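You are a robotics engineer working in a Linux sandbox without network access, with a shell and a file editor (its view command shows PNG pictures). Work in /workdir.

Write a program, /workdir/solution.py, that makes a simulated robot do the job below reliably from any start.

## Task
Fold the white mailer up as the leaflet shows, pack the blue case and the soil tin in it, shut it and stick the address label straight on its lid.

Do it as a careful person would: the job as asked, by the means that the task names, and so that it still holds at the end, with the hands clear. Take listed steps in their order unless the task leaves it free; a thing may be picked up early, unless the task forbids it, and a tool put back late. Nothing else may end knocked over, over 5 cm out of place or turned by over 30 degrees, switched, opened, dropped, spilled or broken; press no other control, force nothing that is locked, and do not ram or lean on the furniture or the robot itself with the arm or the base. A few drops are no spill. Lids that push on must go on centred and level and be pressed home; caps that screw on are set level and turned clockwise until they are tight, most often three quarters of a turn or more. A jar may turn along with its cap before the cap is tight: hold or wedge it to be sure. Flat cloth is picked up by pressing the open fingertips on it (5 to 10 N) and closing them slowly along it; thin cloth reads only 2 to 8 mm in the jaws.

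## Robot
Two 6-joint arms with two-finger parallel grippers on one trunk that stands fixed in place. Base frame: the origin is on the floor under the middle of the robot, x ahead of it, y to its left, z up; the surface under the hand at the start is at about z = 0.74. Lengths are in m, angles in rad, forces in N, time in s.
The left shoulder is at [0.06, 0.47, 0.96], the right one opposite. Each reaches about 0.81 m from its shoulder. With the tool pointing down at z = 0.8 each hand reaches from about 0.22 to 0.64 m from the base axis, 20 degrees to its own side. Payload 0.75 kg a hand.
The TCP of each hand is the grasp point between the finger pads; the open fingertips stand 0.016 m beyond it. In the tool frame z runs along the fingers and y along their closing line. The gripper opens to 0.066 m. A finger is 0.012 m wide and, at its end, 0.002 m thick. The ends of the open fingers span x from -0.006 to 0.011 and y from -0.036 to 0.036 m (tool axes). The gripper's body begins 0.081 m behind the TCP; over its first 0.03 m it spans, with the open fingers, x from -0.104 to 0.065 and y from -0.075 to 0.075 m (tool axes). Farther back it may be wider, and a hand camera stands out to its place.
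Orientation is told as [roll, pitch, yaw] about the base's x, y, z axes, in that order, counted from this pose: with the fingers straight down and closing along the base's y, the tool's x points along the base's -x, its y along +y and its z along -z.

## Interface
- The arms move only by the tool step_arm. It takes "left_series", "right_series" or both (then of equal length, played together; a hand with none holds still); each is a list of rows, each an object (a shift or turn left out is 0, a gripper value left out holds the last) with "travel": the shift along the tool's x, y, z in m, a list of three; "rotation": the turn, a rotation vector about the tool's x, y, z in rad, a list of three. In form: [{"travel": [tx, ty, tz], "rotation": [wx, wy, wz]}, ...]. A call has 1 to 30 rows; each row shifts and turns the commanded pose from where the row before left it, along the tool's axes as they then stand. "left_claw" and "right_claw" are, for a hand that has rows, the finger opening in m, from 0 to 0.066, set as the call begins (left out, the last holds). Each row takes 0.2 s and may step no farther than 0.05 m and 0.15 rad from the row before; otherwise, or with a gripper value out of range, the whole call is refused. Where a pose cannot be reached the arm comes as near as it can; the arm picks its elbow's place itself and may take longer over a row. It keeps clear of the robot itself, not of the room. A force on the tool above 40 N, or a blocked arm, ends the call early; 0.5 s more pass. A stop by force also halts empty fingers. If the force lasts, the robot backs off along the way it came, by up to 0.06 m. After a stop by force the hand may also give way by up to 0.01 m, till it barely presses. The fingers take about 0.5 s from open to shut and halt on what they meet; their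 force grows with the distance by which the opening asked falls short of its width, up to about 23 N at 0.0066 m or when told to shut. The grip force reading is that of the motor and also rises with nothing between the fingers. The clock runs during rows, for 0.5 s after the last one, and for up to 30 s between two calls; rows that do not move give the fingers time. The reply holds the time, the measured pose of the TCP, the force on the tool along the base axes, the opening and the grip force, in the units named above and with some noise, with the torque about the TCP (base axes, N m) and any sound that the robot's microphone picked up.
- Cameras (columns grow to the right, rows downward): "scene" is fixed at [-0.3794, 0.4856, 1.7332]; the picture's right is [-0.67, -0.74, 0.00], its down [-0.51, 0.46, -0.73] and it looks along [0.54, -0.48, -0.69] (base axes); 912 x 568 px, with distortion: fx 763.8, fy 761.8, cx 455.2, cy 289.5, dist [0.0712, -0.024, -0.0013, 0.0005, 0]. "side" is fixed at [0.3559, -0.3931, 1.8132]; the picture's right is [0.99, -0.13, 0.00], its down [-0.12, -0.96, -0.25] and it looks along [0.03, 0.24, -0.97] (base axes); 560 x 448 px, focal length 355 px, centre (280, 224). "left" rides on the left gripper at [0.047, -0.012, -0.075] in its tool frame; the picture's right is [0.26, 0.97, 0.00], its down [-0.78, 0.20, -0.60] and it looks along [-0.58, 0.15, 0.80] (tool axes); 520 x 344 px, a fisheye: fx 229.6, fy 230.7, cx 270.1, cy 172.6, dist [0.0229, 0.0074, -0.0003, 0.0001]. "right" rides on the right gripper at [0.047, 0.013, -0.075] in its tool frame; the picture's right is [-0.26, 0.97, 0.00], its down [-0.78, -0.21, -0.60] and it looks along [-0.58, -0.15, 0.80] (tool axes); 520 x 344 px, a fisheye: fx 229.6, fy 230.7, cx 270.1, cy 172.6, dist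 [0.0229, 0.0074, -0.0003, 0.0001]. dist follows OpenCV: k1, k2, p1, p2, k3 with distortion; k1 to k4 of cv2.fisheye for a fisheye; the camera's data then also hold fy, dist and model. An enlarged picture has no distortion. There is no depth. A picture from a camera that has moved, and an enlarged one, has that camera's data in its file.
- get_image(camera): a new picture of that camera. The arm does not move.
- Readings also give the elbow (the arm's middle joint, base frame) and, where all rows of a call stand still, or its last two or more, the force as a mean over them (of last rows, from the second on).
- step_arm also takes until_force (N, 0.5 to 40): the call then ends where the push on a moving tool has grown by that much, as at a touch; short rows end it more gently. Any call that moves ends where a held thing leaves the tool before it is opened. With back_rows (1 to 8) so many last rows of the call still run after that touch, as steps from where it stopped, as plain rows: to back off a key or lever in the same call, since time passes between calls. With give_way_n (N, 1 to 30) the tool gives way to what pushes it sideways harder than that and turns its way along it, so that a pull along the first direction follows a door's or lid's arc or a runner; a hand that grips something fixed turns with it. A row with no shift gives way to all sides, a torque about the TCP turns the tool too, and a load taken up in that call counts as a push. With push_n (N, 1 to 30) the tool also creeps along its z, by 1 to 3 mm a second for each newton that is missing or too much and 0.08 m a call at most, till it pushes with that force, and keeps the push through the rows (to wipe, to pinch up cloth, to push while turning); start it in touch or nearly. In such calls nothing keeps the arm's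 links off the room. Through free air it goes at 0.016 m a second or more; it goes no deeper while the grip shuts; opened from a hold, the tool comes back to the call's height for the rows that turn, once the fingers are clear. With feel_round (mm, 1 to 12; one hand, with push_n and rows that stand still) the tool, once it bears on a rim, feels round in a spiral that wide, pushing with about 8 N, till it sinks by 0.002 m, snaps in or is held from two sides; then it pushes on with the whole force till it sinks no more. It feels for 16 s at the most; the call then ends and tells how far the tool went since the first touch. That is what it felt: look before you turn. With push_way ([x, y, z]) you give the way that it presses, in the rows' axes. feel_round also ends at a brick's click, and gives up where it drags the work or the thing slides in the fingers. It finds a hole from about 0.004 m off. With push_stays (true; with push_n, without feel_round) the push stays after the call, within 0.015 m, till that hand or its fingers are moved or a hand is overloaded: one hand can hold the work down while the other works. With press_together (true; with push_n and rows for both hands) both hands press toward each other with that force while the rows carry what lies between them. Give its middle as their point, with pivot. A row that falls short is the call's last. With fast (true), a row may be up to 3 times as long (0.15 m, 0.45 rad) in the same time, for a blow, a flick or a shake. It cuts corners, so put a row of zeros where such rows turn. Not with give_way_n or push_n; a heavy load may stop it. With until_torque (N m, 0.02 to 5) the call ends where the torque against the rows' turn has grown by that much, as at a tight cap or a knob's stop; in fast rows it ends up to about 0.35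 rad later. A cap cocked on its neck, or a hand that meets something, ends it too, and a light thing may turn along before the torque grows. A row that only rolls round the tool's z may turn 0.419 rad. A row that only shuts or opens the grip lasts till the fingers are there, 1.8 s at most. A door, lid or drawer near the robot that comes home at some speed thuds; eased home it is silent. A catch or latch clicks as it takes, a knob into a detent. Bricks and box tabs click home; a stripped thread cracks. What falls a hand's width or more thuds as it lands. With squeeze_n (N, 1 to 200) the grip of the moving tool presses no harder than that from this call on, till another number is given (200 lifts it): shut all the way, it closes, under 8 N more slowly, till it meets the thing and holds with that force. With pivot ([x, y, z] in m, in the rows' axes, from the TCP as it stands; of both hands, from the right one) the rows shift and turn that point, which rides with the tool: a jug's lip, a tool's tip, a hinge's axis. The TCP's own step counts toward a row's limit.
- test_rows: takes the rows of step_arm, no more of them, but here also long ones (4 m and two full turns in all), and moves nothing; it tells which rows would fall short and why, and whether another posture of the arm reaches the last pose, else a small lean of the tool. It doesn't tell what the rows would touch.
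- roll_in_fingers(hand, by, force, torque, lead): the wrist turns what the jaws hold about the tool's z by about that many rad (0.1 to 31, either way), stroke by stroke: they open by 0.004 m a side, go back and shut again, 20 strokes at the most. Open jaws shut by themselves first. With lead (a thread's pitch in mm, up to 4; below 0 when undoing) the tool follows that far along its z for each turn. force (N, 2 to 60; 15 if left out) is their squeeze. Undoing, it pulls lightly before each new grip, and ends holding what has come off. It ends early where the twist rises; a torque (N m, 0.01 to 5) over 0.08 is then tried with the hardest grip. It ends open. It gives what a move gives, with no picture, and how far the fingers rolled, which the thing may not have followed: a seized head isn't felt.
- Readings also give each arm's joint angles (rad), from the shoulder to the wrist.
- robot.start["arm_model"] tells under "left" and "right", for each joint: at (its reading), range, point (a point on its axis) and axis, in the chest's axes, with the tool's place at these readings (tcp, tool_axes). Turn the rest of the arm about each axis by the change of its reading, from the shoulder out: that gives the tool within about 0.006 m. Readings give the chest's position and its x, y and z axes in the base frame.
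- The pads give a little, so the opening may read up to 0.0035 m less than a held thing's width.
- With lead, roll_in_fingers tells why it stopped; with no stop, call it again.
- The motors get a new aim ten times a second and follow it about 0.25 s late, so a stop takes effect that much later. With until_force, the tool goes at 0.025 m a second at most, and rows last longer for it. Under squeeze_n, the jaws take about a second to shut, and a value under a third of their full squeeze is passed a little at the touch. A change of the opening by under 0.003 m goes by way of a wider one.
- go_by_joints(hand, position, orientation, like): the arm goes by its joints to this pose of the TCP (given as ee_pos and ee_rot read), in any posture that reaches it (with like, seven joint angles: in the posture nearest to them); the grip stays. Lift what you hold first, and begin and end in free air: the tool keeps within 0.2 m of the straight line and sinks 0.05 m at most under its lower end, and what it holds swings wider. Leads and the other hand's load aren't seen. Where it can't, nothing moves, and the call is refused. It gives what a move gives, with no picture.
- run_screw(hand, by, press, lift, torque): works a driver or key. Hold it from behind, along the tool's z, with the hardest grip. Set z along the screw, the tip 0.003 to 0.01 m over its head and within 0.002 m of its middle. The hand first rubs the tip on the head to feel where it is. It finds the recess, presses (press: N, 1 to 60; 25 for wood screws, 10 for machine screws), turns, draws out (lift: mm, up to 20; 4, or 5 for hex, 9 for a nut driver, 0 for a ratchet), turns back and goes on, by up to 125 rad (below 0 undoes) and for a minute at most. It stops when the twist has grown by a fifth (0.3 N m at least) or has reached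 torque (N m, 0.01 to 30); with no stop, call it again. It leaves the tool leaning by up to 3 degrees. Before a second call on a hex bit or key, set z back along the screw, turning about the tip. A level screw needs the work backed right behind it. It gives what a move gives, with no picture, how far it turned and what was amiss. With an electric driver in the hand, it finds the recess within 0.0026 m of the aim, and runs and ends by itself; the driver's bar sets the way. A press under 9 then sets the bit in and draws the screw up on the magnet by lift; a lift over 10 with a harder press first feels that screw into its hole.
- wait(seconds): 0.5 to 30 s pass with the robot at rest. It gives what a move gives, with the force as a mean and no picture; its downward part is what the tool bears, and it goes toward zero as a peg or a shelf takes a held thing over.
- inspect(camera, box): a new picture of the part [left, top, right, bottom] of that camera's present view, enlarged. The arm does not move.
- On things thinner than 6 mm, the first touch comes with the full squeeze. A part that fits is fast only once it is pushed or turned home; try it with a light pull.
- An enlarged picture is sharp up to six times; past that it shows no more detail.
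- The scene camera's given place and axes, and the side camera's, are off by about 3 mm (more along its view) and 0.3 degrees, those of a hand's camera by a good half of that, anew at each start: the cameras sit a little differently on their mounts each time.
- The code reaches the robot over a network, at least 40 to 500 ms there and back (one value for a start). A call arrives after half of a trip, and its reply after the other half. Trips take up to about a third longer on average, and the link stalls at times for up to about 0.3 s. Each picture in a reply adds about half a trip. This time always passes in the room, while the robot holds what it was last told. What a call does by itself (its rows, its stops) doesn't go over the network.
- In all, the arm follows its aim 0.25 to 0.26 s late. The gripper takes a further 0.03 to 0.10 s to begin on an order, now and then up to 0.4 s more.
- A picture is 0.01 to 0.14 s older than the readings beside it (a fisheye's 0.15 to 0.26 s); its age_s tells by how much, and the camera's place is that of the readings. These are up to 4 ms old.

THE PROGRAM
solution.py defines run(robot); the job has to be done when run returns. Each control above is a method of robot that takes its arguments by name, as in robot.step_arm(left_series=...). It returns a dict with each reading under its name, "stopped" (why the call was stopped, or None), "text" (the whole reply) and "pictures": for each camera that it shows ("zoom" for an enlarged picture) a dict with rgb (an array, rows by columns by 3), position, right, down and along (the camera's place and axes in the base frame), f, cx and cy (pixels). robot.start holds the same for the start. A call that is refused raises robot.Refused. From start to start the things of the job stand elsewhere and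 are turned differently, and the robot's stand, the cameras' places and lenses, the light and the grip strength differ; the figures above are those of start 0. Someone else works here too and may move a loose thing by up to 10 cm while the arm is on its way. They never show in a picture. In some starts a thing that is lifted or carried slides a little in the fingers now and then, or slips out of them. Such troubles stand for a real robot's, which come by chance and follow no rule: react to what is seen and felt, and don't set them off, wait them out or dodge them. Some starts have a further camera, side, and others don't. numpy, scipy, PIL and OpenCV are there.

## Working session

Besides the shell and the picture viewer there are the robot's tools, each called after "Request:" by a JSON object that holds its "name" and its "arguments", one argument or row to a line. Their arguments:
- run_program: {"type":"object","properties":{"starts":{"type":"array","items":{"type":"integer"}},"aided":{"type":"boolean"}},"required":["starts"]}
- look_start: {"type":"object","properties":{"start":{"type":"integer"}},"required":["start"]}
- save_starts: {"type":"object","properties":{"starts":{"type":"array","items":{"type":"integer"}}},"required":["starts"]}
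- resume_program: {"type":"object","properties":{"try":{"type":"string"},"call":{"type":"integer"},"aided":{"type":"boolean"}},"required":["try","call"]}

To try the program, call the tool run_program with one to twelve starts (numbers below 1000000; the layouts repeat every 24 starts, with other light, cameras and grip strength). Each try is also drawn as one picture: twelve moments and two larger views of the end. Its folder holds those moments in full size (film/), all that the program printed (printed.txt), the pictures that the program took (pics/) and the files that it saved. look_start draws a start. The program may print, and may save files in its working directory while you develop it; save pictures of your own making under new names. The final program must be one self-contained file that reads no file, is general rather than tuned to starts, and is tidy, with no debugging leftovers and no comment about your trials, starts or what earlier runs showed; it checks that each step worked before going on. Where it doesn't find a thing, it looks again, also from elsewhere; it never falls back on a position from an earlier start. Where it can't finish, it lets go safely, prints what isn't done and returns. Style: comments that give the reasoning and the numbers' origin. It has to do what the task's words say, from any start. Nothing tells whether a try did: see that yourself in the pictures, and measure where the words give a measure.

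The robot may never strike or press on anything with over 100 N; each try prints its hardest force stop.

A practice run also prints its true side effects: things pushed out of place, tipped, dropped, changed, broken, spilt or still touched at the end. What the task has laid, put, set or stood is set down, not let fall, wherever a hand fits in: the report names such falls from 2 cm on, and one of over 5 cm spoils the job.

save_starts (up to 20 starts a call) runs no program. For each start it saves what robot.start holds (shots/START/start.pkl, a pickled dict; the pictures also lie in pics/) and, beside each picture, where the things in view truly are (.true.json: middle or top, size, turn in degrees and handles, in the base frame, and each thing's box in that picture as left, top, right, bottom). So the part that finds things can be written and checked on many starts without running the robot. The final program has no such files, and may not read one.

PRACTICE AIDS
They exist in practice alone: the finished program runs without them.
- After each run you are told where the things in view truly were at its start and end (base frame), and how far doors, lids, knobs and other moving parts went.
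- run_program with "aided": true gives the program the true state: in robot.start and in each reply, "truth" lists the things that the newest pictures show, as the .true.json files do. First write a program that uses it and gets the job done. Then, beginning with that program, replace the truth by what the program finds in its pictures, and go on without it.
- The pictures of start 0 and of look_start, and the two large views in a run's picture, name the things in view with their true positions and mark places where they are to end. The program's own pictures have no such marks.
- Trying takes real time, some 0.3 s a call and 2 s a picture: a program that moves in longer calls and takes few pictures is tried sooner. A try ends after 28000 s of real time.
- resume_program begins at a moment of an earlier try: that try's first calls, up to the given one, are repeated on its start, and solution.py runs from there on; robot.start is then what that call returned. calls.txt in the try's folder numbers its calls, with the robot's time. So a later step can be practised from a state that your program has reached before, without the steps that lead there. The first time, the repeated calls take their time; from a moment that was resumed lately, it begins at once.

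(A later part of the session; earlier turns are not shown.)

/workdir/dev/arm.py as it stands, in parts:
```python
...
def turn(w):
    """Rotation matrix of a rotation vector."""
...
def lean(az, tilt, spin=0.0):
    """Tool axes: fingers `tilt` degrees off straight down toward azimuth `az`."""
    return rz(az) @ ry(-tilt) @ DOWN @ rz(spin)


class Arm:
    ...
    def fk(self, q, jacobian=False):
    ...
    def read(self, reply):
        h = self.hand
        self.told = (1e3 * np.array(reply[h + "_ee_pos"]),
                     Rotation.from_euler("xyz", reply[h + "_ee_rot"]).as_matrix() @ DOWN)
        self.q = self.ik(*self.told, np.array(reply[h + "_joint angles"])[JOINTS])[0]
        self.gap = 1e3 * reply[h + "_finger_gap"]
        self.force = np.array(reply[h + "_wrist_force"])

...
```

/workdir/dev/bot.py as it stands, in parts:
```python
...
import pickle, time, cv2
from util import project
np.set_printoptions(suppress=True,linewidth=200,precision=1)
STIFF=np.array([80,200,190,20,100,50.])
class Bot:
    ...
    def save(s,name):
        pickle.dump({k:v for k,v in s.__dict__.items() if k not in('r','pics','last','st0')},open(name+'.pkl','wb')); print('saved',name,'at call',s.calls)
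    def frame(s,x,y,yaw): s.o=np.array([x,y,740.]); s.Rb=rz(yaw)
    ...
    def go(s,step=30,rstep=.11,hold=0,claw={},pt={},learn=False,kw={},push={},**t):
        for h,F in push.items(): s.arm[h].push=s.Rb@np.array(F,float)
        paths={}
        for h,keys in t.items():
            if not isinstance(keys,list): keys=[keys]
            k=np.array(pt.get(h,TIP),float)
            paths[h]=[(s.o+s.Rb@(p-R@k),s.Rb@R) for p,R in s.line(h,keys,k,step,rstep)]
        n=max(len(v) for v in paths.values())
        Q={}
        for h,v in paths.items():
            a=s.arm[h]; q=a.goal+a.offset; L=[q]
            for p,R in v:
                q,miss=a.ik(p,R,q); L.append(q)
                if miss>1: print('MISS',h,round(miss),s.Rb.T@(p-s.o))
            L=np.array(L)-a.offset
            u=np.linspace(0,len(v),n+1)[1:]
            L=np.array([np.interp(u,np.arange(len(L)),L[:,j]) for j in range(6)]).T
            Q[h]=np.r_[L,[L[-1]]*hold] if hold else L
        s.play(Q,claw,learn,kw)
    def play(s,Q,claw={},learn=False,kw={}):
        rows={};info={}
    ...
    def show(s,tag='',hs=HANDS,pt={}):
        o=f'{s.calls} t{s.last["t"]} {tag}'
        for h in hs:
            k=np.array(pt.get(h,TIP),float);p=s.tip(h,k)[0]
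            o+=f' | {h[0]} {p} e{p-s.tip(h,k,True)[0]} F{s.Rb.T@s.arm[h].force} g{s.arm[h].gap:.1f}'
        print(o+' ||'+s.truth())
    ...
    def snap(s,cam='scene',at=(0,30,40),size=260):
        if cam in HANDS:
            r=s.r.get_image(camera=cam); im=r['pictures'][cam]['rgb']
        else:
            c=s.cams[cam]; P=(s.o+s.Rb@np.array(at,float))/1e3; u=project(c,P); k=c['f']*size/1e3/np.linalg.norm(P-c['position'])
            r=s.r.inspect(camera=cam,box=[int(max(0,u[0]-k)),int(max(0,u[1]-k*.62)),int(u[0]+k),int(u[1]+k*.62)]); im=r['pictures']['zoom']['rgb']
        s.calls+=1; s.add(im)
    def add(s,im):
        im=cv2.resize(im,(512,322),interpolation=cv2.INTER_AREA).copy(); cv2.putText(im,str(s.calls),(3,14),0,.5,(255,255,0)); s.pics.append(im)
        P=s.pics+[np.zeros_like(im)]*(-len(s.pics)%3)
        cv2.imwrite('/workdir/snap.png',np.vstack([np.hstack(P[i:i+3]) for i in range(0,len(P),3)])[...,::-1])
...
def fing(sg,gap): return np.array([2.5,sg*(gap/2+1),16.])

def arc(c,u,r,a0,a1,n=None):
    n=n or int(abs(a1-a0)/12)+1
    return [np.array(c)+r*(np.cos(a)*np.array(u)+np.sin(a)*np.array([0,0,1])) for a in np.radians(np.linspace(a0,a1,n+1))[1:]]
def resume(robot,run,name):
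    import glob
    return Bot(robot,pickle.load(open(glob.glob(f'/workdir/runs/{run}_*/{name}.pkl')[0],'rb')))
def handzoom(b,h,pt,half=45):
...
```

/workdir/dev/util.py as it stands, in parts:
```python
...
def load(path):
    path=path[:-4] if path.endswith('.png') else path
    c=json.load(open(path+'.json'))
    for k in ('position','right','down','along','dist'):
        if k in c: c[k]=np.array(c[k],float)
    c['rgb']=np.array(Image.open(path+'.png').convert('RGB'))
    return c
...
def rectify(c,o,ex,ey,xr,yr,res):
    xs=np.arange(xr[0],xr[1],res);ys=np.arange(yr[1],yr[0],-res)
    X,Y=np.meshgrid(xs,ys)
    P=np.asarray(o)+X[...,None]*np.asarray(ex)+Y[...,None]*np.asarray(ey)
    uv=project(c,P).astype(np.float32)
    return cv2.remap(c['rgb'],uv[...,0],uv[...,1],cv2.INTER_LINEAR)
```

Request:
{"name": "resume_program", "arguments": {
  "try": "013_start14",
  "call": 3,
  "aided": true
}}

```text
start 14: the program ran to its end; ended at 32 s after 15 calls; force stops 0; side effects: post box is still touched; picture: runs/017_start14/film.png
truly, at the start (base frame, m): white mailer middle [0.324, 0.005, 0.741], turned -89.0 degrees; blue case middle [0.468, -0.297, 0.757], turned 19.0 degrees; white mailer inside top [0.328, 0.005, 0.743], turned -89.0 degrees; soil tin middle [0.494, -0.37, 0.757], turned 19.0 degrees; address label middle [0.312, 0.359, 0.815], turned -76.0 degrees; white mailer left outer wall middle [0.322, 0.127, 0.741], turned to -0.0 degrees (shut 90.0, open 0.0); white mailer left back ear middle [0.409, 0.122, 0.741], turned to 0.0 degrees (shut 90.0, open 0.0); white mailer back wall middle [0.412, 0.006, 0.741], turned to -0.0 degrees (shut 90.0, open 0.0); white mailer left wall top middle [0.322, 0.16, 0.741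], turned to 0.0 degrees (shut 90.0, open 0.0); white mailer left front ear middle [0.235, 0.12, 0.741], turned to -0.0 degrees (shut 90.0, open 0.0); white mailer front wall middle [0.236, 0.003, 0.741], turned to 0.0 degrees (shut 90.0, open 0.0); white mailer left inner wall middle [0.321, 0.191, 0.741], turned to 0.0 degrees (shut 90.0, open 0.0); white mailer left lid wing middle [0.498, 0.111, 0.741], turned to 0.0 degrees (shut 90.0, open 0.0); white mailer lid middle [0.498, 0.007, 0.741], turned to -0.0 degrees (shut 90.0, open 0.0); white mailer right outer wall middle [0.325, -0.118, 0.741], turned to -0.0 degrees (shut 90.0, open 0.0); white mailer right back ear middle [0.412, -0.11, 0.741], turned to 0.0 degrees (shut 90.0, open 0.0)
truly, at the end (base frame, m): white mailer middle [0.323, 0.001, 0.742], turned -87.0 degrees; blue case middle [0.468, -0.297, 0.757], turned 19.0 degrees; white mailer inside top [0.327, 0.002, 0.743], turned -87.0 degrees; soil tin middle [0.494, -0.37, 0.757], turned 19.0 degrees; address label middle [0.312, 0.359, 0.815], turned -76.0 degrees; white mailer back wall middle [0.411, 0.006, 0.741], turned to -0.0 degrees (shut 90.0, open 0.0); white mailer right back ear middle [0.416, -0.109, 0.743], turned to 4.1 degrees (shut 90.0, open 0.0); white mailer left outer wall middle [0.316, 0.124, 0.742], turned to 0.2 degrees (shut 90.0, open 0.0); white mailer left back ear middle [0.403, 0.122, 0.742], turned to 0.6 degrees (shut 90.0, open 0.0); white mailer right outer wall middle [0.33, -0.121, 0.742], turned to 0.1 degrees (shut 90.0, open 0.0); white mailer right lid wing middle [0.504, -0.092, 0.742], turned to 0.4 degrees (shut 90.0, open 0.0); white mailer front wall middle [0.235, -0.004, 0.742], turned to 0.1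 degrees (shut 90.0, open 0.0); white mailer right wall top middle [0.332, -0.153, 0.742], turned to -0.1 degrees (shut 90.0, open 0.0); white mailer left wall top middle [0.314, 0.156, 0.742], turned to -0.0 degrees (shut 90.0, open 0.0); white mailer lid middle [0.497, 0.011, 0.741], turned to 0.0 degrees (shut 90.0, open 0.0); white mailer left front ear middle [0.229, 0.112, 0.742], turned to 0.0 degrees (shut 90.0, open 0.0)
truly, parts that move: white mailer left outer wall turns from 90 (shut) to 0 (open) degrees: -0 at the start, -0 to 0.6 on the way, 0.2 at the end; white mailer left back ear turns from 90 (shut) to 0 (open) degrees: 0 at the start, 0 to 0.6 on the way, 0.6 at the end; white mailer back wall turns from 90 (shut) to 0 (open) degrees: -0 at the start, -0 to 0.2 on the way, -0 at the end; white mailer left wall top turns from 90 (shut) to 0 (open) degrees: 0 at the start, 0 to 0 on the way, -0 at the end; white mailer left front ear turns from 90 (shut) to 0 (open) degrees: -0 at the start, -0 to -0 on the way, 0 at the end; white mailer front wall turns from 90 (shut) to 0 (open) degrees: 0 at the start, 0 to 0.1 on the way, 0.1 at the end; white mailer left inner wall turns from 90 (shut) to 0 (open) degrees: 0 at the start, 0 to 0 on the way, 0 at the end; white mailer left lid wing turns from 90 (shut) to 0 (open) degrees: 0 at the start, 0 to 0 on the way, 0 at the end
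6 t10.3 in | r [147.   83.7   1.2] e[-0.  -1.3 -0.1] F[ 6.8 -1.9  0.9] g66.0 || box[ 1. -0.  1.] yaw-89 tilt0
7 t12.2 25 | r [143.8  82.4  19.9] e[ 2.1 -2.6 -5.3] F[ 5.9 -1.8 -2.1] g66.0 || box[ 1. -0.  1.] yaw-89 tilt0 RBE=19.9
8 t13.6 45 | r [133.3  80.9  32.7] e[ 3.4 -4.1 -7.7] F[ 5.4 -0.6 -4.6] g66.0 || box[ 1. -0.  1.] yaw-89 tilt0 RBE=3.8
9 t14.9 60 | r [124.2  92.4  42. ] e[ 9.2  7.4 -1.1] F[ 5.9 -0.7  0.7] g66.0 || box[ 1. -0.  1.] yaw-89 tilt0 RBE=3.8
10 t16.4 back | r [135.6  86.6  18.8] e[-0.5  1.6  0.8] F[-0.9  0.7  1.2] g66.0 || box[ 1. -0.  1.] yaw-89 tilt0 RBE=3.8
11 t18.2 90 | r [99.4 94.  49.1] e[ 8.4  9.  -0.4] F[ 4.1 -1.3  0.8] g65.8 || box[ 1. -0.  1.] yaw-89 tilt0 RBE=3.8
12 t20.1 back | r [131.9  85.2  23.7] e[-0.7  0.2 -1.8] F[-0.4  0.3  1.2] g66.0 || box[ 1. -0.  1.] yaw-89 tilt0 RBE=3.8
13 t22.3 120 | r [ 88.5 104.   48.1] e[21.5 19.   5. ] F[19.4 -4.9  8. ] g66.0 || box[-1.  3.  1.] yaw-88 tilt0 RBE=3.9
14 t24.1 back | r [124.5  91.1  37.1] e[ 2.7  6.1 -1.1] F[-3.5  4.5 -0.3] g66.0 || box[0. 3. 1.] yaw-88 tilt0 RBE=3.9
15 t26.6 150 | r [ 76.8 120.3  46.5] e[27.3 35.3 21. ] F[29.9 -8.5 21.9] g66.0 || box[-7.8 12.1  2. ] yaw-87 tilt0 RBE=4.1 LOW=0.6 LBE=0.6
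16 t28.4 back | r [99.5 94.2 46.9] e[ 4.3  9.2 -2.4] F[-5.9 10.  -1.4] g66.0 || box[-1.9  4.   1. ] yaw-87 tilt0 RBE=4.1 LBE=0.6
17 t31.4 off | r [117.7  81.8  57. ] e[ 17.7  -3.2 -43. ] F[ -4.9   7.8 -19.2] g66.0 || box[ 4.  -1.1  2. ] yaw-87 tilt0 RBE=4.1 LBE=0.6
```

```bash
cd /workdir; cat > solution.py <<'E'
from sys import path; path.insert(0,'/workdir/dev')
from bot import *
def run(robot):
    b=resume(robot,'013','s1'); R=['right']
    b.go(left=[(-28,31,30),(-150,20,30),(-150,20,4.8)],push={'left':(0,0,0)})
    b.go(left=(-150,20,3.8),push={'left':(0,0,-12)},hold=2)
    RR=lean(180,10,90)
    lo=fing(1 if RR[2,1]<0 else -1,66); pt={'right':lo}
    c=(91,85,1.5);u=(1,0,0)
    b.save('s1')
    for k in range(2):
        b.go(right=[((155,85,12),RR),(152,85,2)],claw={'right':66},pt=pt,step=8,push={'right':(0,0,0)})
        b.go(right=(147,85,1.3),pt=pt,step=2,push={'right':(-4,0,-1)},hold=1); b.show('in',R,pt)
        b.go(right=arc(c,u,56,0,25),pt=pt,step=8,push={'right':(-4,0,0)}); b.show('25',R,pt)
        if k==0: b.go(right=(155,85,20),pt=pt,push={'right':(0,0,0)}); b.show('off',R,pt)
    b.go(right=arc(c,u,52,25,45),pt=pt,step=8,push={'right':(-4,0,-1)}); b.show('45',R,pt)
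    b.go(right=arc(c,u,45,45,60),pt=pt,step=8,push={'right':(0,0,0)}); b.show('60',R,pt)
    b.go(right=arc(c,u,45,60,10),pt=pt,step=12); b.show('back',R,pt)
    b.go(right=arc(c,u,45,10,90),pt=pt,step=12); b.show('90',R,pt)
    b.go(right=arc(c,u,45,90,20),pt=pt,step=12); b.show('back',R,pt)
    b.go(right=arc(c,u,45,20,120),pt=pt,step=12); b.show('120',R,pt)
    b.go(right=arc(c,u,45,120,40),pt=pt,step=12); b.show('back',R,pt)
    b.go(right=arc(c,u,45,40,150),pt=pt,step=12); b.show('150',R,pt)
    b.go(right=arc(c,u,45,150,60),pt=pt,step=12); b.show('back',R,pt)
    b.go(right=(120,85,100),pt=pt,hold=10); b.show('off',R,pt)
    b.snap()
E
```

```text
(no output)
```

Request:
{"name": "resume_program", "arguments": {
  "try": "013_start14",
  "call": 3,
  "aided": true
}}

```text
start 14: the program ran to its end; ended at 40 s after 20 calls; force stops 0; side effects: post box left side is still touched; post box left inner is still touched; picture: runs/018_start14/film.png
truly, at the start (base frame, m): white mailer middle [0.324, 0.005, 0.741], turned -89.0 degrees; blue case middle [0.468, -0.297, 0.757], turned 19.0 degrees; white mailer inside top [0.328, 0.005, 0.743], turned -89.0 degrees; soil tin middle [0.494, -0.37, 0.757], turned 19.0 degrees; address label middle [0.312, 0.359, 0.815], turned -76.0 degrees; white mailer left outer wall middle [0.322, 0.127, 0.741], turned to -0.0 degrees (shut 90.0, open 0.0); white mailer left back ear middle [0.409, 0.122, 0.741], turned to 0.0 degrees (shut 90.0, open 0.0); white mailer back wall middle [0.412, 0.006, 0.741], turned to -0.0 degrees (shut 90.0, open 0.0); white mailer left wall top middle [0.322, 0.16, 0.741], turned to 0.0 degrees (shut 90.0, open 0.0); white mailer left front ear middle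 [0.235, 0.12, 0.741], turned to -0.0 degrees (shut 90.0, open 0.0); white mailer front wall middle [0.236, 0.003, 0.741], turned to 0.0 degrees (shut 90.0, open 0.0); white mailer left inner wall middle [0.321, 0.191, 0.741], turned to 0.0 degrees (shut 90.0, open 0.0); white mailer left lid wing middle [0.498, 0.111, 0.741], turned to 0.0 degrees (shut 90.0, open 0.0); white mailer lid middle [0.498, 0.007, 0.741], turned to -0.0 degrees (shut 90.0, open 0.0); white mailer right outer wall middle [0.325, -0.118, 0.741], turned to -0.0 degrees (shut 90.0, open 0.0); white mailer right back ear middle [0.412, -0.11, 0.741], turned to 0.0 degrees (shut 90.0, open 0.0)
truly, at the end (base frame, m): white mailer middle [0.324, 0.004, 0.742], turned -89.0 degrees; blue case middle [0.468, -0.297, 0.757], turned 19.0 degrees; white mailer inside top [0.328, 0.004, 0.743], turned -89.0 degrees; soil tin middle [0.494, -0.37, 0.757], turned 19.0 degrees; address label middle [0.312, 0.359, 0.815], turned -76.0 degrees; white mailer left wall top middle [0.322, 0.159, 0.741], turned to -0.2 degrees (shut 90.0, open 0.0); white mailer left outer wall middle [0.322, 0.127, 0.741], turned to -0.1 degrees (shut 90.0, open 0.0); white mailer left inner wall middle [0.321, 0.191, 0.741], turned to 0.3 degrees (shut 90.0, open 0.0); white mailer left back ear middle [0.409, 0.122, 0.742], turned to 1.2 degrees (shut 90.0, open 0.0); white mailer right back ear middle [0.412, -0.09, 0.767], turned to 76.6 degrees (shut 90.0, open 0.0); white mailer left front ear middle [0.236, 0.119, 0.742], turned to 1.2 degrees (shut 90.0, open 0.0); white mailer right lid wing middle [0.501, -0.096, 0.742], turned to 0.0 degrees (shut 90.0, open 0.0); white mailer back wall middle [0.412, 0.006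, 0.741], turned to 0.0 degrees (shut 90.0, open 0.0); white mailer right outer wall middle [0.326, -0.118, 0.742], turned to 0.0 degrees (shut 90.0, open 0.0); white mailer right wall top middle [0.327, -0.15, 0.742], turned to -0.0 degrees (shut 90.0, open 0.0); white mailer left lid wing middle [0.498, 0.11, 0.742], turned to 1.0 degrees (shut 90.0, open 0.0)
truly, parts that move: white mailer left outer wall turns from 90 (shut) to 0 (open) degrees: -0 at the start, -0.1 to 1.2 on the way, -0.1 at the end; white mailer left back ear turns from 90 (shut) to 0 (open) degrees: 0 at the start, 0 to 1.3 on the way, 1.2 at the end; white mailer back wall turns from 90 (shut) to 0 (open) degrees: -0 at the start, -0 to -0 on the way, 0 at the end; white mailer left wall top turns from 90 (shut) to 0 (open) degrees: 0 at the start, -0.2 to 0 on the way, -0.2 at the end; white mailer left front ear turns from 90 (shut) to 0 (open) degrees: -0 at the start, -0 to 1.2 on the way, 1.2 at the end; white mailer front wall turns from 90 (shut) to 0 (open) degrees: 0 at the start, 0 to 0 on the way, 0 at the end; white mailer left inner wall turns from 90 (shut) to 0 (open) degrees: 0 at the start, 0 to 0.3 on the way, 0.3 at the end; white mailer left lid wing turns from 90 (shut) to 0 (open) degrees: 0 at the start, 0 to 1 on the way, 1 at the end
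saved s1 at call 5
7 t12.4 in | r [146.5  81.2   1. ] e[-0.5 -3.8 -0.3] F[ 7.3 -4.5  3. ] g66.0 || box[0. 0. 2.] yaw-89 tilt0
8 t14.2 25 | r [143.2  81.8  20.1] e[ 1.4 -3.2 -5.1] F[ 4.6 -0.4 -1.3] g66.0 || box[0. 0. 2.] yaw-89 tilt0 RBE=20.2
9 t15.0 off | r [157.8  88.5  14.2] e[ 2.8  3.5 -5.8] F[-2.9  3.5 -1.2] g66.0 || box[0. 0. 2.] yaw-89 tilt0 RBE=3.6
11 t17.7 in | r [146.1  84.5   1. ] e[-0.9 -0.5 -0.3] F[ 5.9 -2.3  1.9] g66.0 || box[0. 0. 2.] yaw-89 tilt0 RBE=2.3
12 t19.6 25 | r [141.8  82.6  20.4] e[ 0.  -2.4 -4.8] F[ 3.6 -0.5 -1.6] g66.0 || box[0. 0. 2.] yaw-89 tilt0 RBE=23.9
13 t21.0 45 | r [126.2  81.8  34.1] e[-1.5 -3.2 -4.1] F[ 1.7  1.6 -1.9] g66.0 || box[0. 0. 2.] yaw-89 tilt0 RBE=50.2
14 t22.2 60 | r [118.   87.6  39.5] e[ 4.5  2.6 -1. ] F[ 4.8 -2.6  0.9] g66.0 || box[0. 0. 2.] yaw-89 tilt0 RBE=60.7
15 t23.8 back | r [135.2  86.9  10.4] e[-0.1  1.9  1.1] F[0.3 0.3 2.5] g66.0 || box[0. 0. 2.] yaw-89 tilt0 RBE=29.6
16 t25.9 90 | r [95.9 86.4 45.4] e[ 4.9  1.4 -1.1] F[ 3.8 -2.   0.5] g66.0 || box[0. 0. 4.] yaw-89 tilt1 LOW=1.2 RBE=84.4 LBE=1.3 LFE=1.2
17 t27.7 back | r [132.5  85.3  15.5] e[-0.8  0.3 -1.4] F[-0.4  0.6 -0.1] g66.0 || box[ 1. -0.  2.] yaw-89 tilt0 RBE=40.6 LBE=1.3 LFE=1.2
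18 t30.1 120 | r [71.8 87.4 39.2] e[ 3.3  2.4 -1.3] F[ 4.6 -3.1  1.2] g66.0 || box[ 1. -0.  2.] yaw-89 tilt0 RBE=119.7 LBE=1.3 LFE=1.2
19 t32.2 back | r [126.6  85.7  24.8] e[ 1.1  0.7 -5.6] F[-3.8  3.6 -1.5] g66.0 || box[ 1. -0.  2.] yaw-89 tilt0 RBE=59.8 LBE=1.3 LFE=1.2
20 t34.8 150 | r [55.9 87.4 24.4] e[3.9 2.4 0.4] F[ 3.7 -1.6  1.4] g66.0 || box[ 1. -0.  2.] yaw-89 tilt0 RBE=149.9 LBE=1.3 LFE=1.2 LLW=1.0
21 t37.1 back | r [113.7  84.6  34.4] e[ 0.2 -0.4 -6.1] F[-4.   3.3 -1.5] g66.0 || box[ 1. -0.  2.] yaw-89 tilt0 RBE=76.7 LBE=1.2 LFE=1.2
22 t40.1 off | r [123.   84.7  95.1] e[ 3.  -0.3 -4.9] F[ 0.5  0.9 -1.7] g66.0 || box[ 1. -0.  2.] yaw-89 tilt0 LBE=1.2 RBE=76.6 LFE=1.2 LLW=1.0
```

```bash
cd /workdir
cat > solution.py <<'E'
from sys import path; path.insert(0,'/workdir/dev')
from bot import *
def run(robot):
    b=resume(robot,'018','s1'); R=['right']
    RR=lean(180,10,90)
    lo=fing(1 if RR[2,1]<0 else -1,66); pt={'right':lo}
    c=(91,85,1.5);u=(1,0,0)
    for k in range(2):
        b.go(right=[((155,85,12),RR),(152,85,2)],claw={'right':66},pt=pt,step=8,push={'right':(0,0,0)})
        b.go(right=(147,85,1.3),pt=pt,step=2,push={'right':(-4,0,-1)},hold=1)
        b.go(right=arc(c,u,56,0,25),pt=pt,step=8,push={'right':(-4,0,0)}); b.show('25',R,pt)
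        if k==0: b.go(right=(155,85,20),pt=pt,push={'right':(0,0,0)}); b.show('off',R,pt)
    b.go(right=arc(c,u,52,25,45),pt=pt,step=8,push={'right':(-4,0,-1)})
    b.go(right=arc(c,u,45,45,90),pt=pt,step=12,push={'right':(0,0,0)}); b.show('90',R,pt)
    b.go(right=arc(c,u,45,90,20),pt=pt,step=12); b.show('back',R,pt)
    b.go(right=arc(c,u,45,20,90),pt=pt,step=12); b.show('90',R,pt)
    b.go(right=arc(c,u,45,90,20),pt=pt,step=12); b.show('back',R,pt)
    b.go(right=arc(c,u,45,20,90),pt=pt,step=12); time.sleep(20)
    b.go(right=arc(c,u,45,90,20),pt=pt,step=12); b.show('back after 20s',R,pt)
    time.sleep(20)
    b.go(right=arc(c,u,45,20,21),pt=pt,step=12); b.show('20s later',R,pt)
    b.go(right=arc(c,u,45,20,170),pt=pt,step=12); b.show('170',R,pt)
    b.go(right=arc(c,u,45,170,70),pt=pt,step=12); b.show('back',R,pt)
    b.go(right=arc(c,u,45,70,170),pt=pt,step=12)
    b.go(right=(46,85,5),pt=pt,push={'right':(0,0,-10)},hold=3); b.show('press',R,pt)
    b.go(right=arc(c,u,45,170,70),pt=pt,step=12,push={'right':(0,0,0)}); b.show('back',R,pt)
    b.go(right=arc(c,u,45,70,170),pt=pt,step=12)
    b.go(right=[(46,85,8),(75,85,8)],pt=pt,push={'right':(0,0,-10)},hold=3); b.show('press',R,pt); time.sleep(10)
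    b.go(right=[(46,85,12)]+arc(c,u,45,170,70),pt=pt,step=12,push={'right':(0,0,0)}); b.show('back',R,pt)
    b.snap(at=(60,85,10),size=100)
E
```

```text
(no output)
```

Request:
{"name": "resume_program", "arguments": {
  "try": "018_start14",
  "call": 5,
  "aided": true
}}

```text
start 14: the program ran to its end; ended at 102 s after 24 calls; force stops 0; side effects: post box left side is still touched; post box left inner is still touched; picture: runs/019_start14/film.png
truly, at the start (base frame, m): white mailer middle [0.324, 0.005, 0.741], turned -89.0 degrees; blue case middle [0.468, -0.297, 0.757], turned 19.0 degrees; white mailer inside top [0.328, 0.005, 0.743], turned -89.0 degrees; soil tin middle [0.494, -0.37, 0.757], turned 19.0 degrees; address label middle [0.312, 0.359, 0.815], turned -76.0 degrees; white mailer left outer wall middle [0.322, 0.127, 0.741], turned to -0.0 degrees (shut 90.0, open 0.0); white mailer left back ear middle [0.409, 0.122, 0.741], turned to 0.0 degrees (shut 90.0, open 0.0); white mailer back wall middle [0.412, 0.006, 0.741], turned to -0.0 degrees (shut 90.0, open 0.0); white mailer left wall top middle [0.322, 0.16, 0.741], turned to 0.0 degrees (shut 90.0, open 0.0); white mailer left front ear middle [0.235, 0.12, 0.741], turned to -0.0 degrees (shut 90.0, open 0.0); white mailer front wall middle [0.236, 0.003, 0.741], turned to 0.0 degrees (shut 90.0, open 0.0); white mailer left inner wall middle [0.321, 0.191, 0.741], turned to 0.0 degrees (shut 90.0, open 0.0); white mailer left lid wing middle [0.498, 0.111, 0.741], turned to 0.0 degrees (shut 90.0, open 0.0); white mailer lid middle [0.498, 0.007, 0.741], turned to -0.0 degrees (shut 90.0, open 0.0); white mailer right outer wall middle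 [0.325, -0.118, 0.741], turned to -0.0 degrees (shut 90.0, open 0.0); white mailer right back ear middle [0.412, -0.11, 0.741], turned to 0.0 degrees (shut 90.0, open 0.0)
truly, at the end (base frame, m): white mailer middle [0.323, 0.004, 0.742], turned -90.0 degrees; blue case middle [0.468, -0.297, 0.757], turned 19.0 degrees; white mailer inside top [0.327, 0.004, 0.743], turned -90.0 degrees; soil tin middle [0.494, -0.37, 0.757], turned 19.0 degrees; address label middle [0.312, 0.359, 0.815], turned -76.0 degrees; white mailer left wall top middle [0.323, 0.158, 0.741], turned to -0.2 degrees (shut 90.0, open 0.0); white mailer right back ear middle [0.411, -0.08, 0.767], turned to 103.7 degrees (shut 90.0, open 0.0); white mailer left outer wall middle [0.323, 0.126, 0.741], turned to -0.1 degrees (shut 90.0, open 0.0); white mailer left inner wall middle [0.322, 0.19, 0.741], turned to 0.3 degrees (shut 90.0, open 0.0); white mailer left back ear middle [0.41, 0.12, 0.742], turned to 0.4 degrees (shut 90.0, open 0.0); white mailer back wall middle [0.412, 0.004, 0.741], turned to 0.0 degrees (shut 90.0, open 0.0); white mailer right lid wing middle [0.5, -0.099, 0.742], turned to 0.1 degrees (shut 90.0, open 0.0); white mailer left front ear middle [0.236, 0.119, 0.742], turned to 0.4 degrees (shut 90.0, open 0.0); white mailer right outer wall middle [0.324, -0.119, 0.742], turned to 0.1 degrees (shut 90.0, open 0.0); white mailer lid middle [0.498, 0.004, 0.742], turned to 0.1 degrees (shut 90.0, open 0.0); white mailer right wall top middle [0.324, -0.151, 0.742], turned to -0.0 degrees (shut 90.0, open 0.0)
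truly, parts that move: white mailer left outer wall turns from 90 (shut) to 0 (open) degrees: -0 at the start, -0.1 to 0.3 on the way, -0.1 at the end; white mailer left back ear turns from 90 (shut) to 0 (open) degrees: 0 at the start, 0 to 0.5 on the way, 0.4 at the end; white mailer back wall turns from 90 (shut) to 0 (open) degrees: -0 at the start, -0 to -0 on the way, 0 at the end; white mailer left wall top turns from 90 (shut) to 0 (open) degrees: 0 at the start, -0.3 to 0 on the way, -0.2 at the end; white mailer left front ear turns from 90 (shut) to 0 (open) degrees: -0 at the start, -0 to 0.4 on the way, 0.4 at the end; white mailer front wall turns from 90 (shut) to 0 (open) degrees: 0 at the start, 0 to 0 on the way, 0 at the end; white mailer left inner wall turns from 90 (shut) to 0 (open) degrees: 0 at the start, 0 to 0.5 on the way, 0.3 at the end; white mailer left lid wing turns from 90 (shut) to 0 (open) degrees: 0 at the start, 0 to 0.4 on the way, 0.4 at the end
8 t14.2 25 | r [143.3  82.1  19.7] e[ 1.6 -2.9 -5.4] F[ 4.5 -0.4 -1.6] g66.0 || box[0. 0. 2.] yaw-89 tilt0 RBE=20.1
9 t15.1 off | r [157.7  87.7  14.3] e[ 2.7  2.7 -5.7] F[-2.5  2.6 -1.3] g66.0 || box[0. 0. 2.] yaw-89 tilt0 RBE=3.7
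12 t19.6 25 | r [141.7  84.5  21.1] e[-0.1 -0.5 -4. ] F[ 2.8  0.8 -0.7] g66.0 || box[0. 0. 2.] yaw-89 tilt0 RBE=24.5
14 t22.4 90 | r [95.3 87.5 45.6] e[ 4.3  2.5 -0.9] F[ 3.8 -3.5  0.6] g66.0 || box[0. 0. 2.] yaw-89 tilt0 RBE=87.3
15 t24.3 back | r [132.3  85.8  16.9] e[-1.   0.8  0.1] F[-0.6  0.6  1.9] g66.0 || box[ 1. -0.  2.] yaw-89 tilt0 RBE=42.0
16 t26.1 90 | r [95.4 86.1 45.3] e[ 4.4  1.1 -1.2] F[ 4.1 -2.9  0.4] g66.0 || box[ 1. -0.  2.] yaw-89 tilt0 RBE=86.3
17 t27.9 back | r [132.8  84.8  15.3] e[-0.5 -0.2 -1.6] F[-1.6  1.   1.2] g66.0 || box[ 1. -0.  2.] yaw-89 tilt0 RBE=43.7
19 t51.6 back after 20s | r [132.7  86.8  15.5] e[-0.6  1.8 -1.4] F[ 0.6 -1.   0.5] g66.0 || box[ 1. -0.  2.] yaw-89 tilt0 RBE=52.8
20 t72.4 20s later | r [135.9  84.9  13.1] e[ 2.9 -0.1 -4.6] F[-1.5  2.1 -1.4] g66.0 || box[ 1. -0.  2.] yaw-89 tilt0 RBE=52.8
21 t75.7 170 | r [49.  88.   9.6] e[2.3 3.  0.3] F[ 5.6 -3.5  3.5] g66.0 || box[1. 1. 2.] yaw-89 tilt0 RBE=172.0
22 t78.1 back | r [107.2  85.5  38.3] e[ 0.8  0.5 -5.5] F[-3.9  4.4 -1.4] g66.0 || box[1. 1. 2.] yaw-89 tilt0 RBE=88.9
24 t82.0 press | r [47.8 87.8  9.7] e[1.8 2.8 4.7] F[ 4.2 -2.1 27.7] g66.0 || box[1. 1. 2.] yaw-89 tilt0 RBE=172.0
25 t84.6 back | r [107.6  83.9  38.7] e[ 1.2 -1.1 -5.1] F[-4.2  3.7 -0.7] g66.0 || box[1. 1. 2.] yaw-89 tilt0 RBE=97.6
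27 t88.7 press | r [65.  81.4  7.5] e[-10.   -3.6  -0.5] F[-8.2  3.1  9.4] g64.7 || box[ 1. -1.  2.] yaw-90 tilt0 RBE=172.0
28 t101.7 back | r [106.9  86.   38.2] e[ 0.5  1.  -5.6] F[-3.2  3.2 -1.6] g66.0 || box[ 1. -1.  2.] yaw-90 tilt0 RBE=103.7
```

```bash
cd /workdir
cat > /tmp/m.py <<'E'
import sys; sys.path.insert(0,'/workdir/dev')
from util import *
T=[]
for k in range(24):
    c=load(f'/workdir/shots/{k}/pics/000_side.png')
    im=rectify(c,(0,0,.742),(0,-1,0),(1,0,0),(-.6,.6),(.05,.95),.004).copy()
    for x in(.2,.4,.6,.8):
        v=int((.95-x)/.004); im[v,::4]=(255,255,0)
    im[::4,150]=(255,255,0)
    cv2.putText(im,str(k),(3,14),0,.55,(255,0,0),2);T.append(im[:225,:300])
Image.fromarray(np.vstack([np.hstack(T[i:i+6]) for i in range(0,24,6)])).save('/tmp/m.png')
E
python3 /tmp/m.py; pip list 2>/dev/null | head -30
```

```text
(no output)
```

View /tmp/m.png

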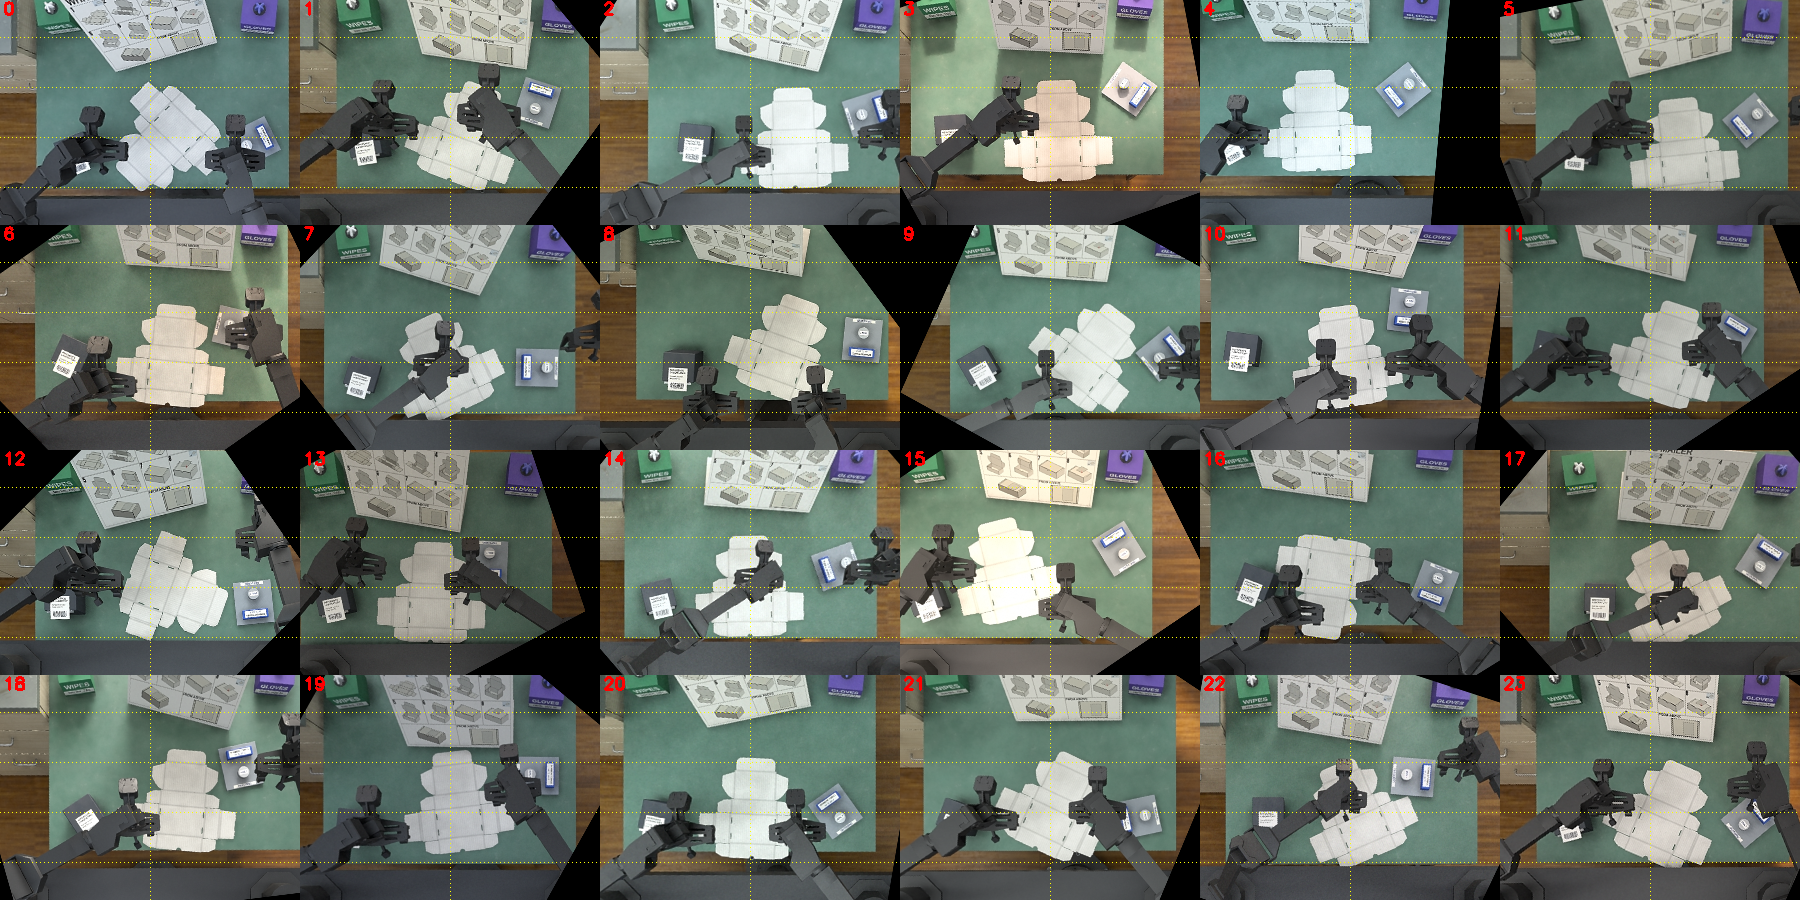

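```bash
cd /workdir; cat > dev/geo.py <<'E'
from arm import *
from scipy.spatial import cKDTree
def boxpts(x,y,z,d=9):
    g=[np.linspace(a,b,max(2,int((b-a)/d)+1)) for a,b in(x,y,z)]
    P=np.stack(np.meshgrid(*g,indexing='ij'),-1).reshape(-1,3)
    return P[((P==P.min(0))|(P==P.max(0))).any(1)]
BODY={'rail':boxpts((-20,25),(-76,76),(-99,-73)),'plate':boxpts((-35,32),(-50,50),(-104,-97)),'cam':boxpts((45,66),(-22,22),(-94,-71)),
 'mount':boxpts((-110,-35),(-26,26),(-137,-94)),'motor':boxpts((-35,20),(-22,22),(-215,-99))}
def finger(gap,sg):
    P=[]
    for d in np.arange(0,90,4.):
        s=min(d/66,1)
        for x in np.linspace(-3.5-24.5*s,8.5+20.5*s,3+int(s*5)):
            for y in(6*d/73,2+min(24*d/51,24)): P.append([x,sg*(gap/2+y),16-d])
    return np.array(P)
def parts(gap): return dict(BODY,fp=finger(gap,1),fm=finger(gap,-1))
def cloud(p,R,gap): return p+np.vstack(list(parts(gap).values()))@R.T
def armcloud(a,q,gap):
    p,R=a.fk(q); Rr,t=np.eye(3),np.zeros(3);pts=[]
    for ax,c,d in zip(a.axis,a.point,q-a.at):
        Q=turn(ax*d);pts.append(Rr@c+t);t,Rr=t+Rr@(c-Q@c),Rr@Q
    return cloud(p,R,gap),np.linspace(pts[2],pts[4],12)
# card: name -> (parent, hinge point, hinge axis, polygon) for the right half; mirrored for the left
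def panels(A):
    """A: angles by short names FW BW L T  and per side (R/L): FE BE OW WT IW LW"""
    out={}
    def sub(T,c,ax,a):
        Q=turn(np.array(ax,float)*np.radians(a));c=np.array([*c,1.5]);return T[0]@Q,T[0]@(c-Q@c)+T[1]
    def put(n,T,poly): out[n]=(T,np.array(poly,float))
    I=(np.eye(3),np.zeros(3));g=lambda k:A.get(k,0)
    put('floor',I,[(-93,-59),(93,-59),(93,59),(-93,59)])
    F=sub(I,(0,-59),(-1,0,0),g('FW'));B=sub(I,(0,59),(1,0,0),g('BW'));L=sub(B,(0,117),(1,0,0),g('L'));T=sub(L,(0,231.5),(1,0,0),g('TF'))
    put('FW',F,[(-91.5,-59),(-91.5,-117.3),(91.5,-117.3),(91.5,-59)]);put('BW',B,[(-91.5,59),(91.5,59),(91.5,117),(-91.5,117)])
    put('L',L,[(-83.5,117),(83.5,117),(83.5,231.5),(-83.5,231.5)]);put('TF',T,[(-78.5,231.5),(78.5,231.5),(78.5,270),(65,284.5),(-65,284.5),(-78.5,270)])
    for n,s in(('R',1),('L',-1)):
        m=lambda P,sy=1:[(s*x,sy*y) for x,y in P];ax=(0,-s,0)
        ear=[(90,62),(146.3,66),(146.3,99.3),(121,113.5),(90,115.3)]
        put(n+'FE',sub(F,(s*90,0),ax,g(n+'FE')),m(ear,-1));put(n+'BE',sub(B,(s*90,0),ax,g(n+'BE')),m(ear))
        put(n+'LW',sub(L,(s*82.5,0),ax,g(n+'LW')),m([(82.5,120),(99,126),(114,140),(132.5,168.5),(132.5,208.5),(82.5,225.5)]))
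        O=sub(I,(s*93,0),ax,g(n+'OW'));W=sub(O,(s*151,0),ax,g(n+'WT'));N=sub(W,(s*158,0),ax,g(n+'IW'))
        put(n+'OW',O,m([(93,-60.8),(151,-60.8),(151,60.8),(93,60.8)]));put(n+'WT',W,m([(151,-57),(158,-57),(158,57),(151,57)]))
        put(n+'IW',N,m([(158,-57),(216,-53.8),(216,53.8),(158,57)]))
    return out
def sdist(panel,P):
    """distance of points from a panel's 3 mm slab"""
    (R,t),poly=panel;Q=(P-t)@R;a=poly;b=np.roll(poly,-1,0);e=b-a
    u=np.clip(((Q[:,None,:2]-a)*e).sum(2)/(e*e).sum(1),0,1);d=np.linalg.norm(Q[:,None,:2]-a-u[...,None]*e,axis=2).min(1)
    cr=e[:,0]*(Q[:,None,1]-a[:,1])-e[:,1]*(Q[:,None,0]-a[:,0]);ins=(cr>=0).all(1)|(cr<=0).all(1)
    return np.hypot(np.where(ins,0,d),Q[:,2]-1.5)-1.5
def near(p,R,gap,A,lim=6):
    o=[];pn=panels(A)
    for k,P in parts(gap).items():
        P=p+P@R.T
        if P[:,2].min()<lim+3 and k[0]!='f' or P[:,2].min()<-1: o.append(f'{k}-table {P[:,2].min():.0f}')
        for n,x in pn.items():
            d=sdist(x,P)
            if d.min()<lim: o.append(f'{k}-{n} {d.min():.0f}'+(f'@{16-((P[d.argmin()]-p)@R)[2]:.0f}' if k[0]=='f' else ''))
    return ', '.join(o)
def draw(scenes,path='/tmp/v.png',k=.75):
    import cv2
    rows=[]
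    for A,hands in scenes:
        col=[]
        for M in(np.array([[1,0,0],[0,-1,0.]]),np.array([[1,0,0],[0,0,-1.]]),np.array([[0,1,0],[0,0,-1.]])):
            top=M[1,1]!=0;im=np.full((300 if top else 200,400,3),255,np.uint8);o=np.array([200,170 if top else 190])
            f=lambda P:(o+k*P@M.T).astype(np.int32)
            for (R,t),poly in panels(A).values(): cv2.polylines(im,[f(np.c_[poly,np.full(len(poly),1.5)]@R.T+t)],True,(0,0,0))
            for (p,R,g),c in zip(hands,((255,0,0),(0,0,255))):
                for P in parts(g).values(): cv2.polylines(im,[cv2.convexHull(f(p+P@R.T))],True,c)
            col.append(im)
        rows.append(np.vstack(col))
    cv2.imwrite(path,np.hstack(rows))
E
python3 - <<'E'
import re
s=open('/workdir/dev/bot.py').read()
s=s.replace("from util import project","from util import project\nimport geo,os\nfrom scipy.spatial import cKDTree")
s=s.replace("""open(name+'.pkl','wb')); print('saved',name,'at call',s.calls)""","""open(name+'.pkl','wb'))""")
s=s.replace("""        s.play(Q,claw,learn,kw)
""","""        s.check(Q,claw)
        s.play(Q,claw,learn,kw); s.save(f'c{s.calls}')
    def check(s,Q,claw):
        n=len(next(iter(Q.values()))); hh=tb=1e3
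        for i in range(n):
            C={}
            for h,a in s.arm.items():
                C[h]=geo.cloud(*a.fk((Q[h][i] if h in Q else a.q)+a.offset),claw.get(h,a.claw))
                tb=min(tb,C[h][:sum(len(v) for v in geo.BODY.values()),2].min()-740)
            hh=min(hh,cKDTree(C['left']).query(C['right'],distance_upper_bound=30)[0].min())
        if hh<12 or tb<6: print(f'  !! hands {hh:.0f} table {tb:.0f}')
        if hh<5 or tb<0: raise SystemExit
""")
s=s.replace("""    return Bot(robot,pickle.load(open(glob.glob(f'/workdir/runs/{run}_*/{name}.pkl')[0],'rb')))""","""    if isinstance(name,int): name=f'c{name}'
    return Bot(robot,pickle.load(open(glob.glob(f'/workdir/runs/{run}_*/{name}.pkl')[0],'rb')))""")
s=s.replace("s.calls+=1; s.add(im)","s.calls+=1; s.add(im); s.save(f'c{s.calls}')")
open('/workdir/dev/bot.py','w').write(s)
E
cat > solution.py <<'E'
from sys import path; path.insert(0,'/workdir/dev')
from bot import *
def run(robot):
    b=resume(robot,'018','s1'); R=['right']
    RR=lean(180,10,90)
    sg=1 if RR[2,1]<0 else -1
    lo=fing(sg,66); pt={'right':lo}; hi={'right':fing(-sg,66)}
    c=(91,85,1.5);u=(1,0,0)
    b.go(right=[((155,85,12),RR),(152,85,2)],claw={'right':66},pt=pt,step=8,push={'right':(0,0,0)})
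    b.go(right=(147,85,1.3),pt=pt,step=2,push={'right':(-4,0,-1)},hold=1)
    b.go(right=arc(c,u,56,0,22),pt=pt,step=8,push={'right':(-4,0,0)}); b.show('22',R,pt)
    R2=lean(180,55,90)
    b.go(right=((139,85,17),R2),pt=pt,push={'right':(-3,0,0)}); b.show('tilted',R,pt)
    b.go(right=((125,85,14),R2),pt=pt,push={'right':(0,0,0)}); b.show('in',R,pt)
    b.go(right=[((115,85,35),lean(180,30,90))]+[(p,RR) for p in arc(c,u,45,70,150)],pt=pt,step=12); b.show('150',R,pt)
    b.go(right=arc(c,u,45,150,50),pt=pt,step=12); b.show('back',R,pt)
    b.go(right=[(140,85,75),(70,85,75),(70,85,45)]+arc(c,u,45,100,45),pt=pt,step=15); b.show('to 45',R,pt)
    b.go(right=arc(c,u,45,45,100),pt=pt,step=15); b.show('back',R,pt)
    b.go(right=arc(c,u,45,100,10)+[(136,85,3)],pt=pt,step=15); b.show('flat',R,pt)
    b.go(right=arc(c,u,45,10,100),pt=pt,step=15); b.show('back',R,pt)
    b.go(right=arc(c,u,45,100,10)+[(136,85,3)],pt=pt,step=15); b.show('flat',R,pt); time.sleep(15)
    b.go(right=arc(c,u,45,10,100),pt=pt,step=15); b.show('back',R,pt)
E
```

```text
(no output)
```

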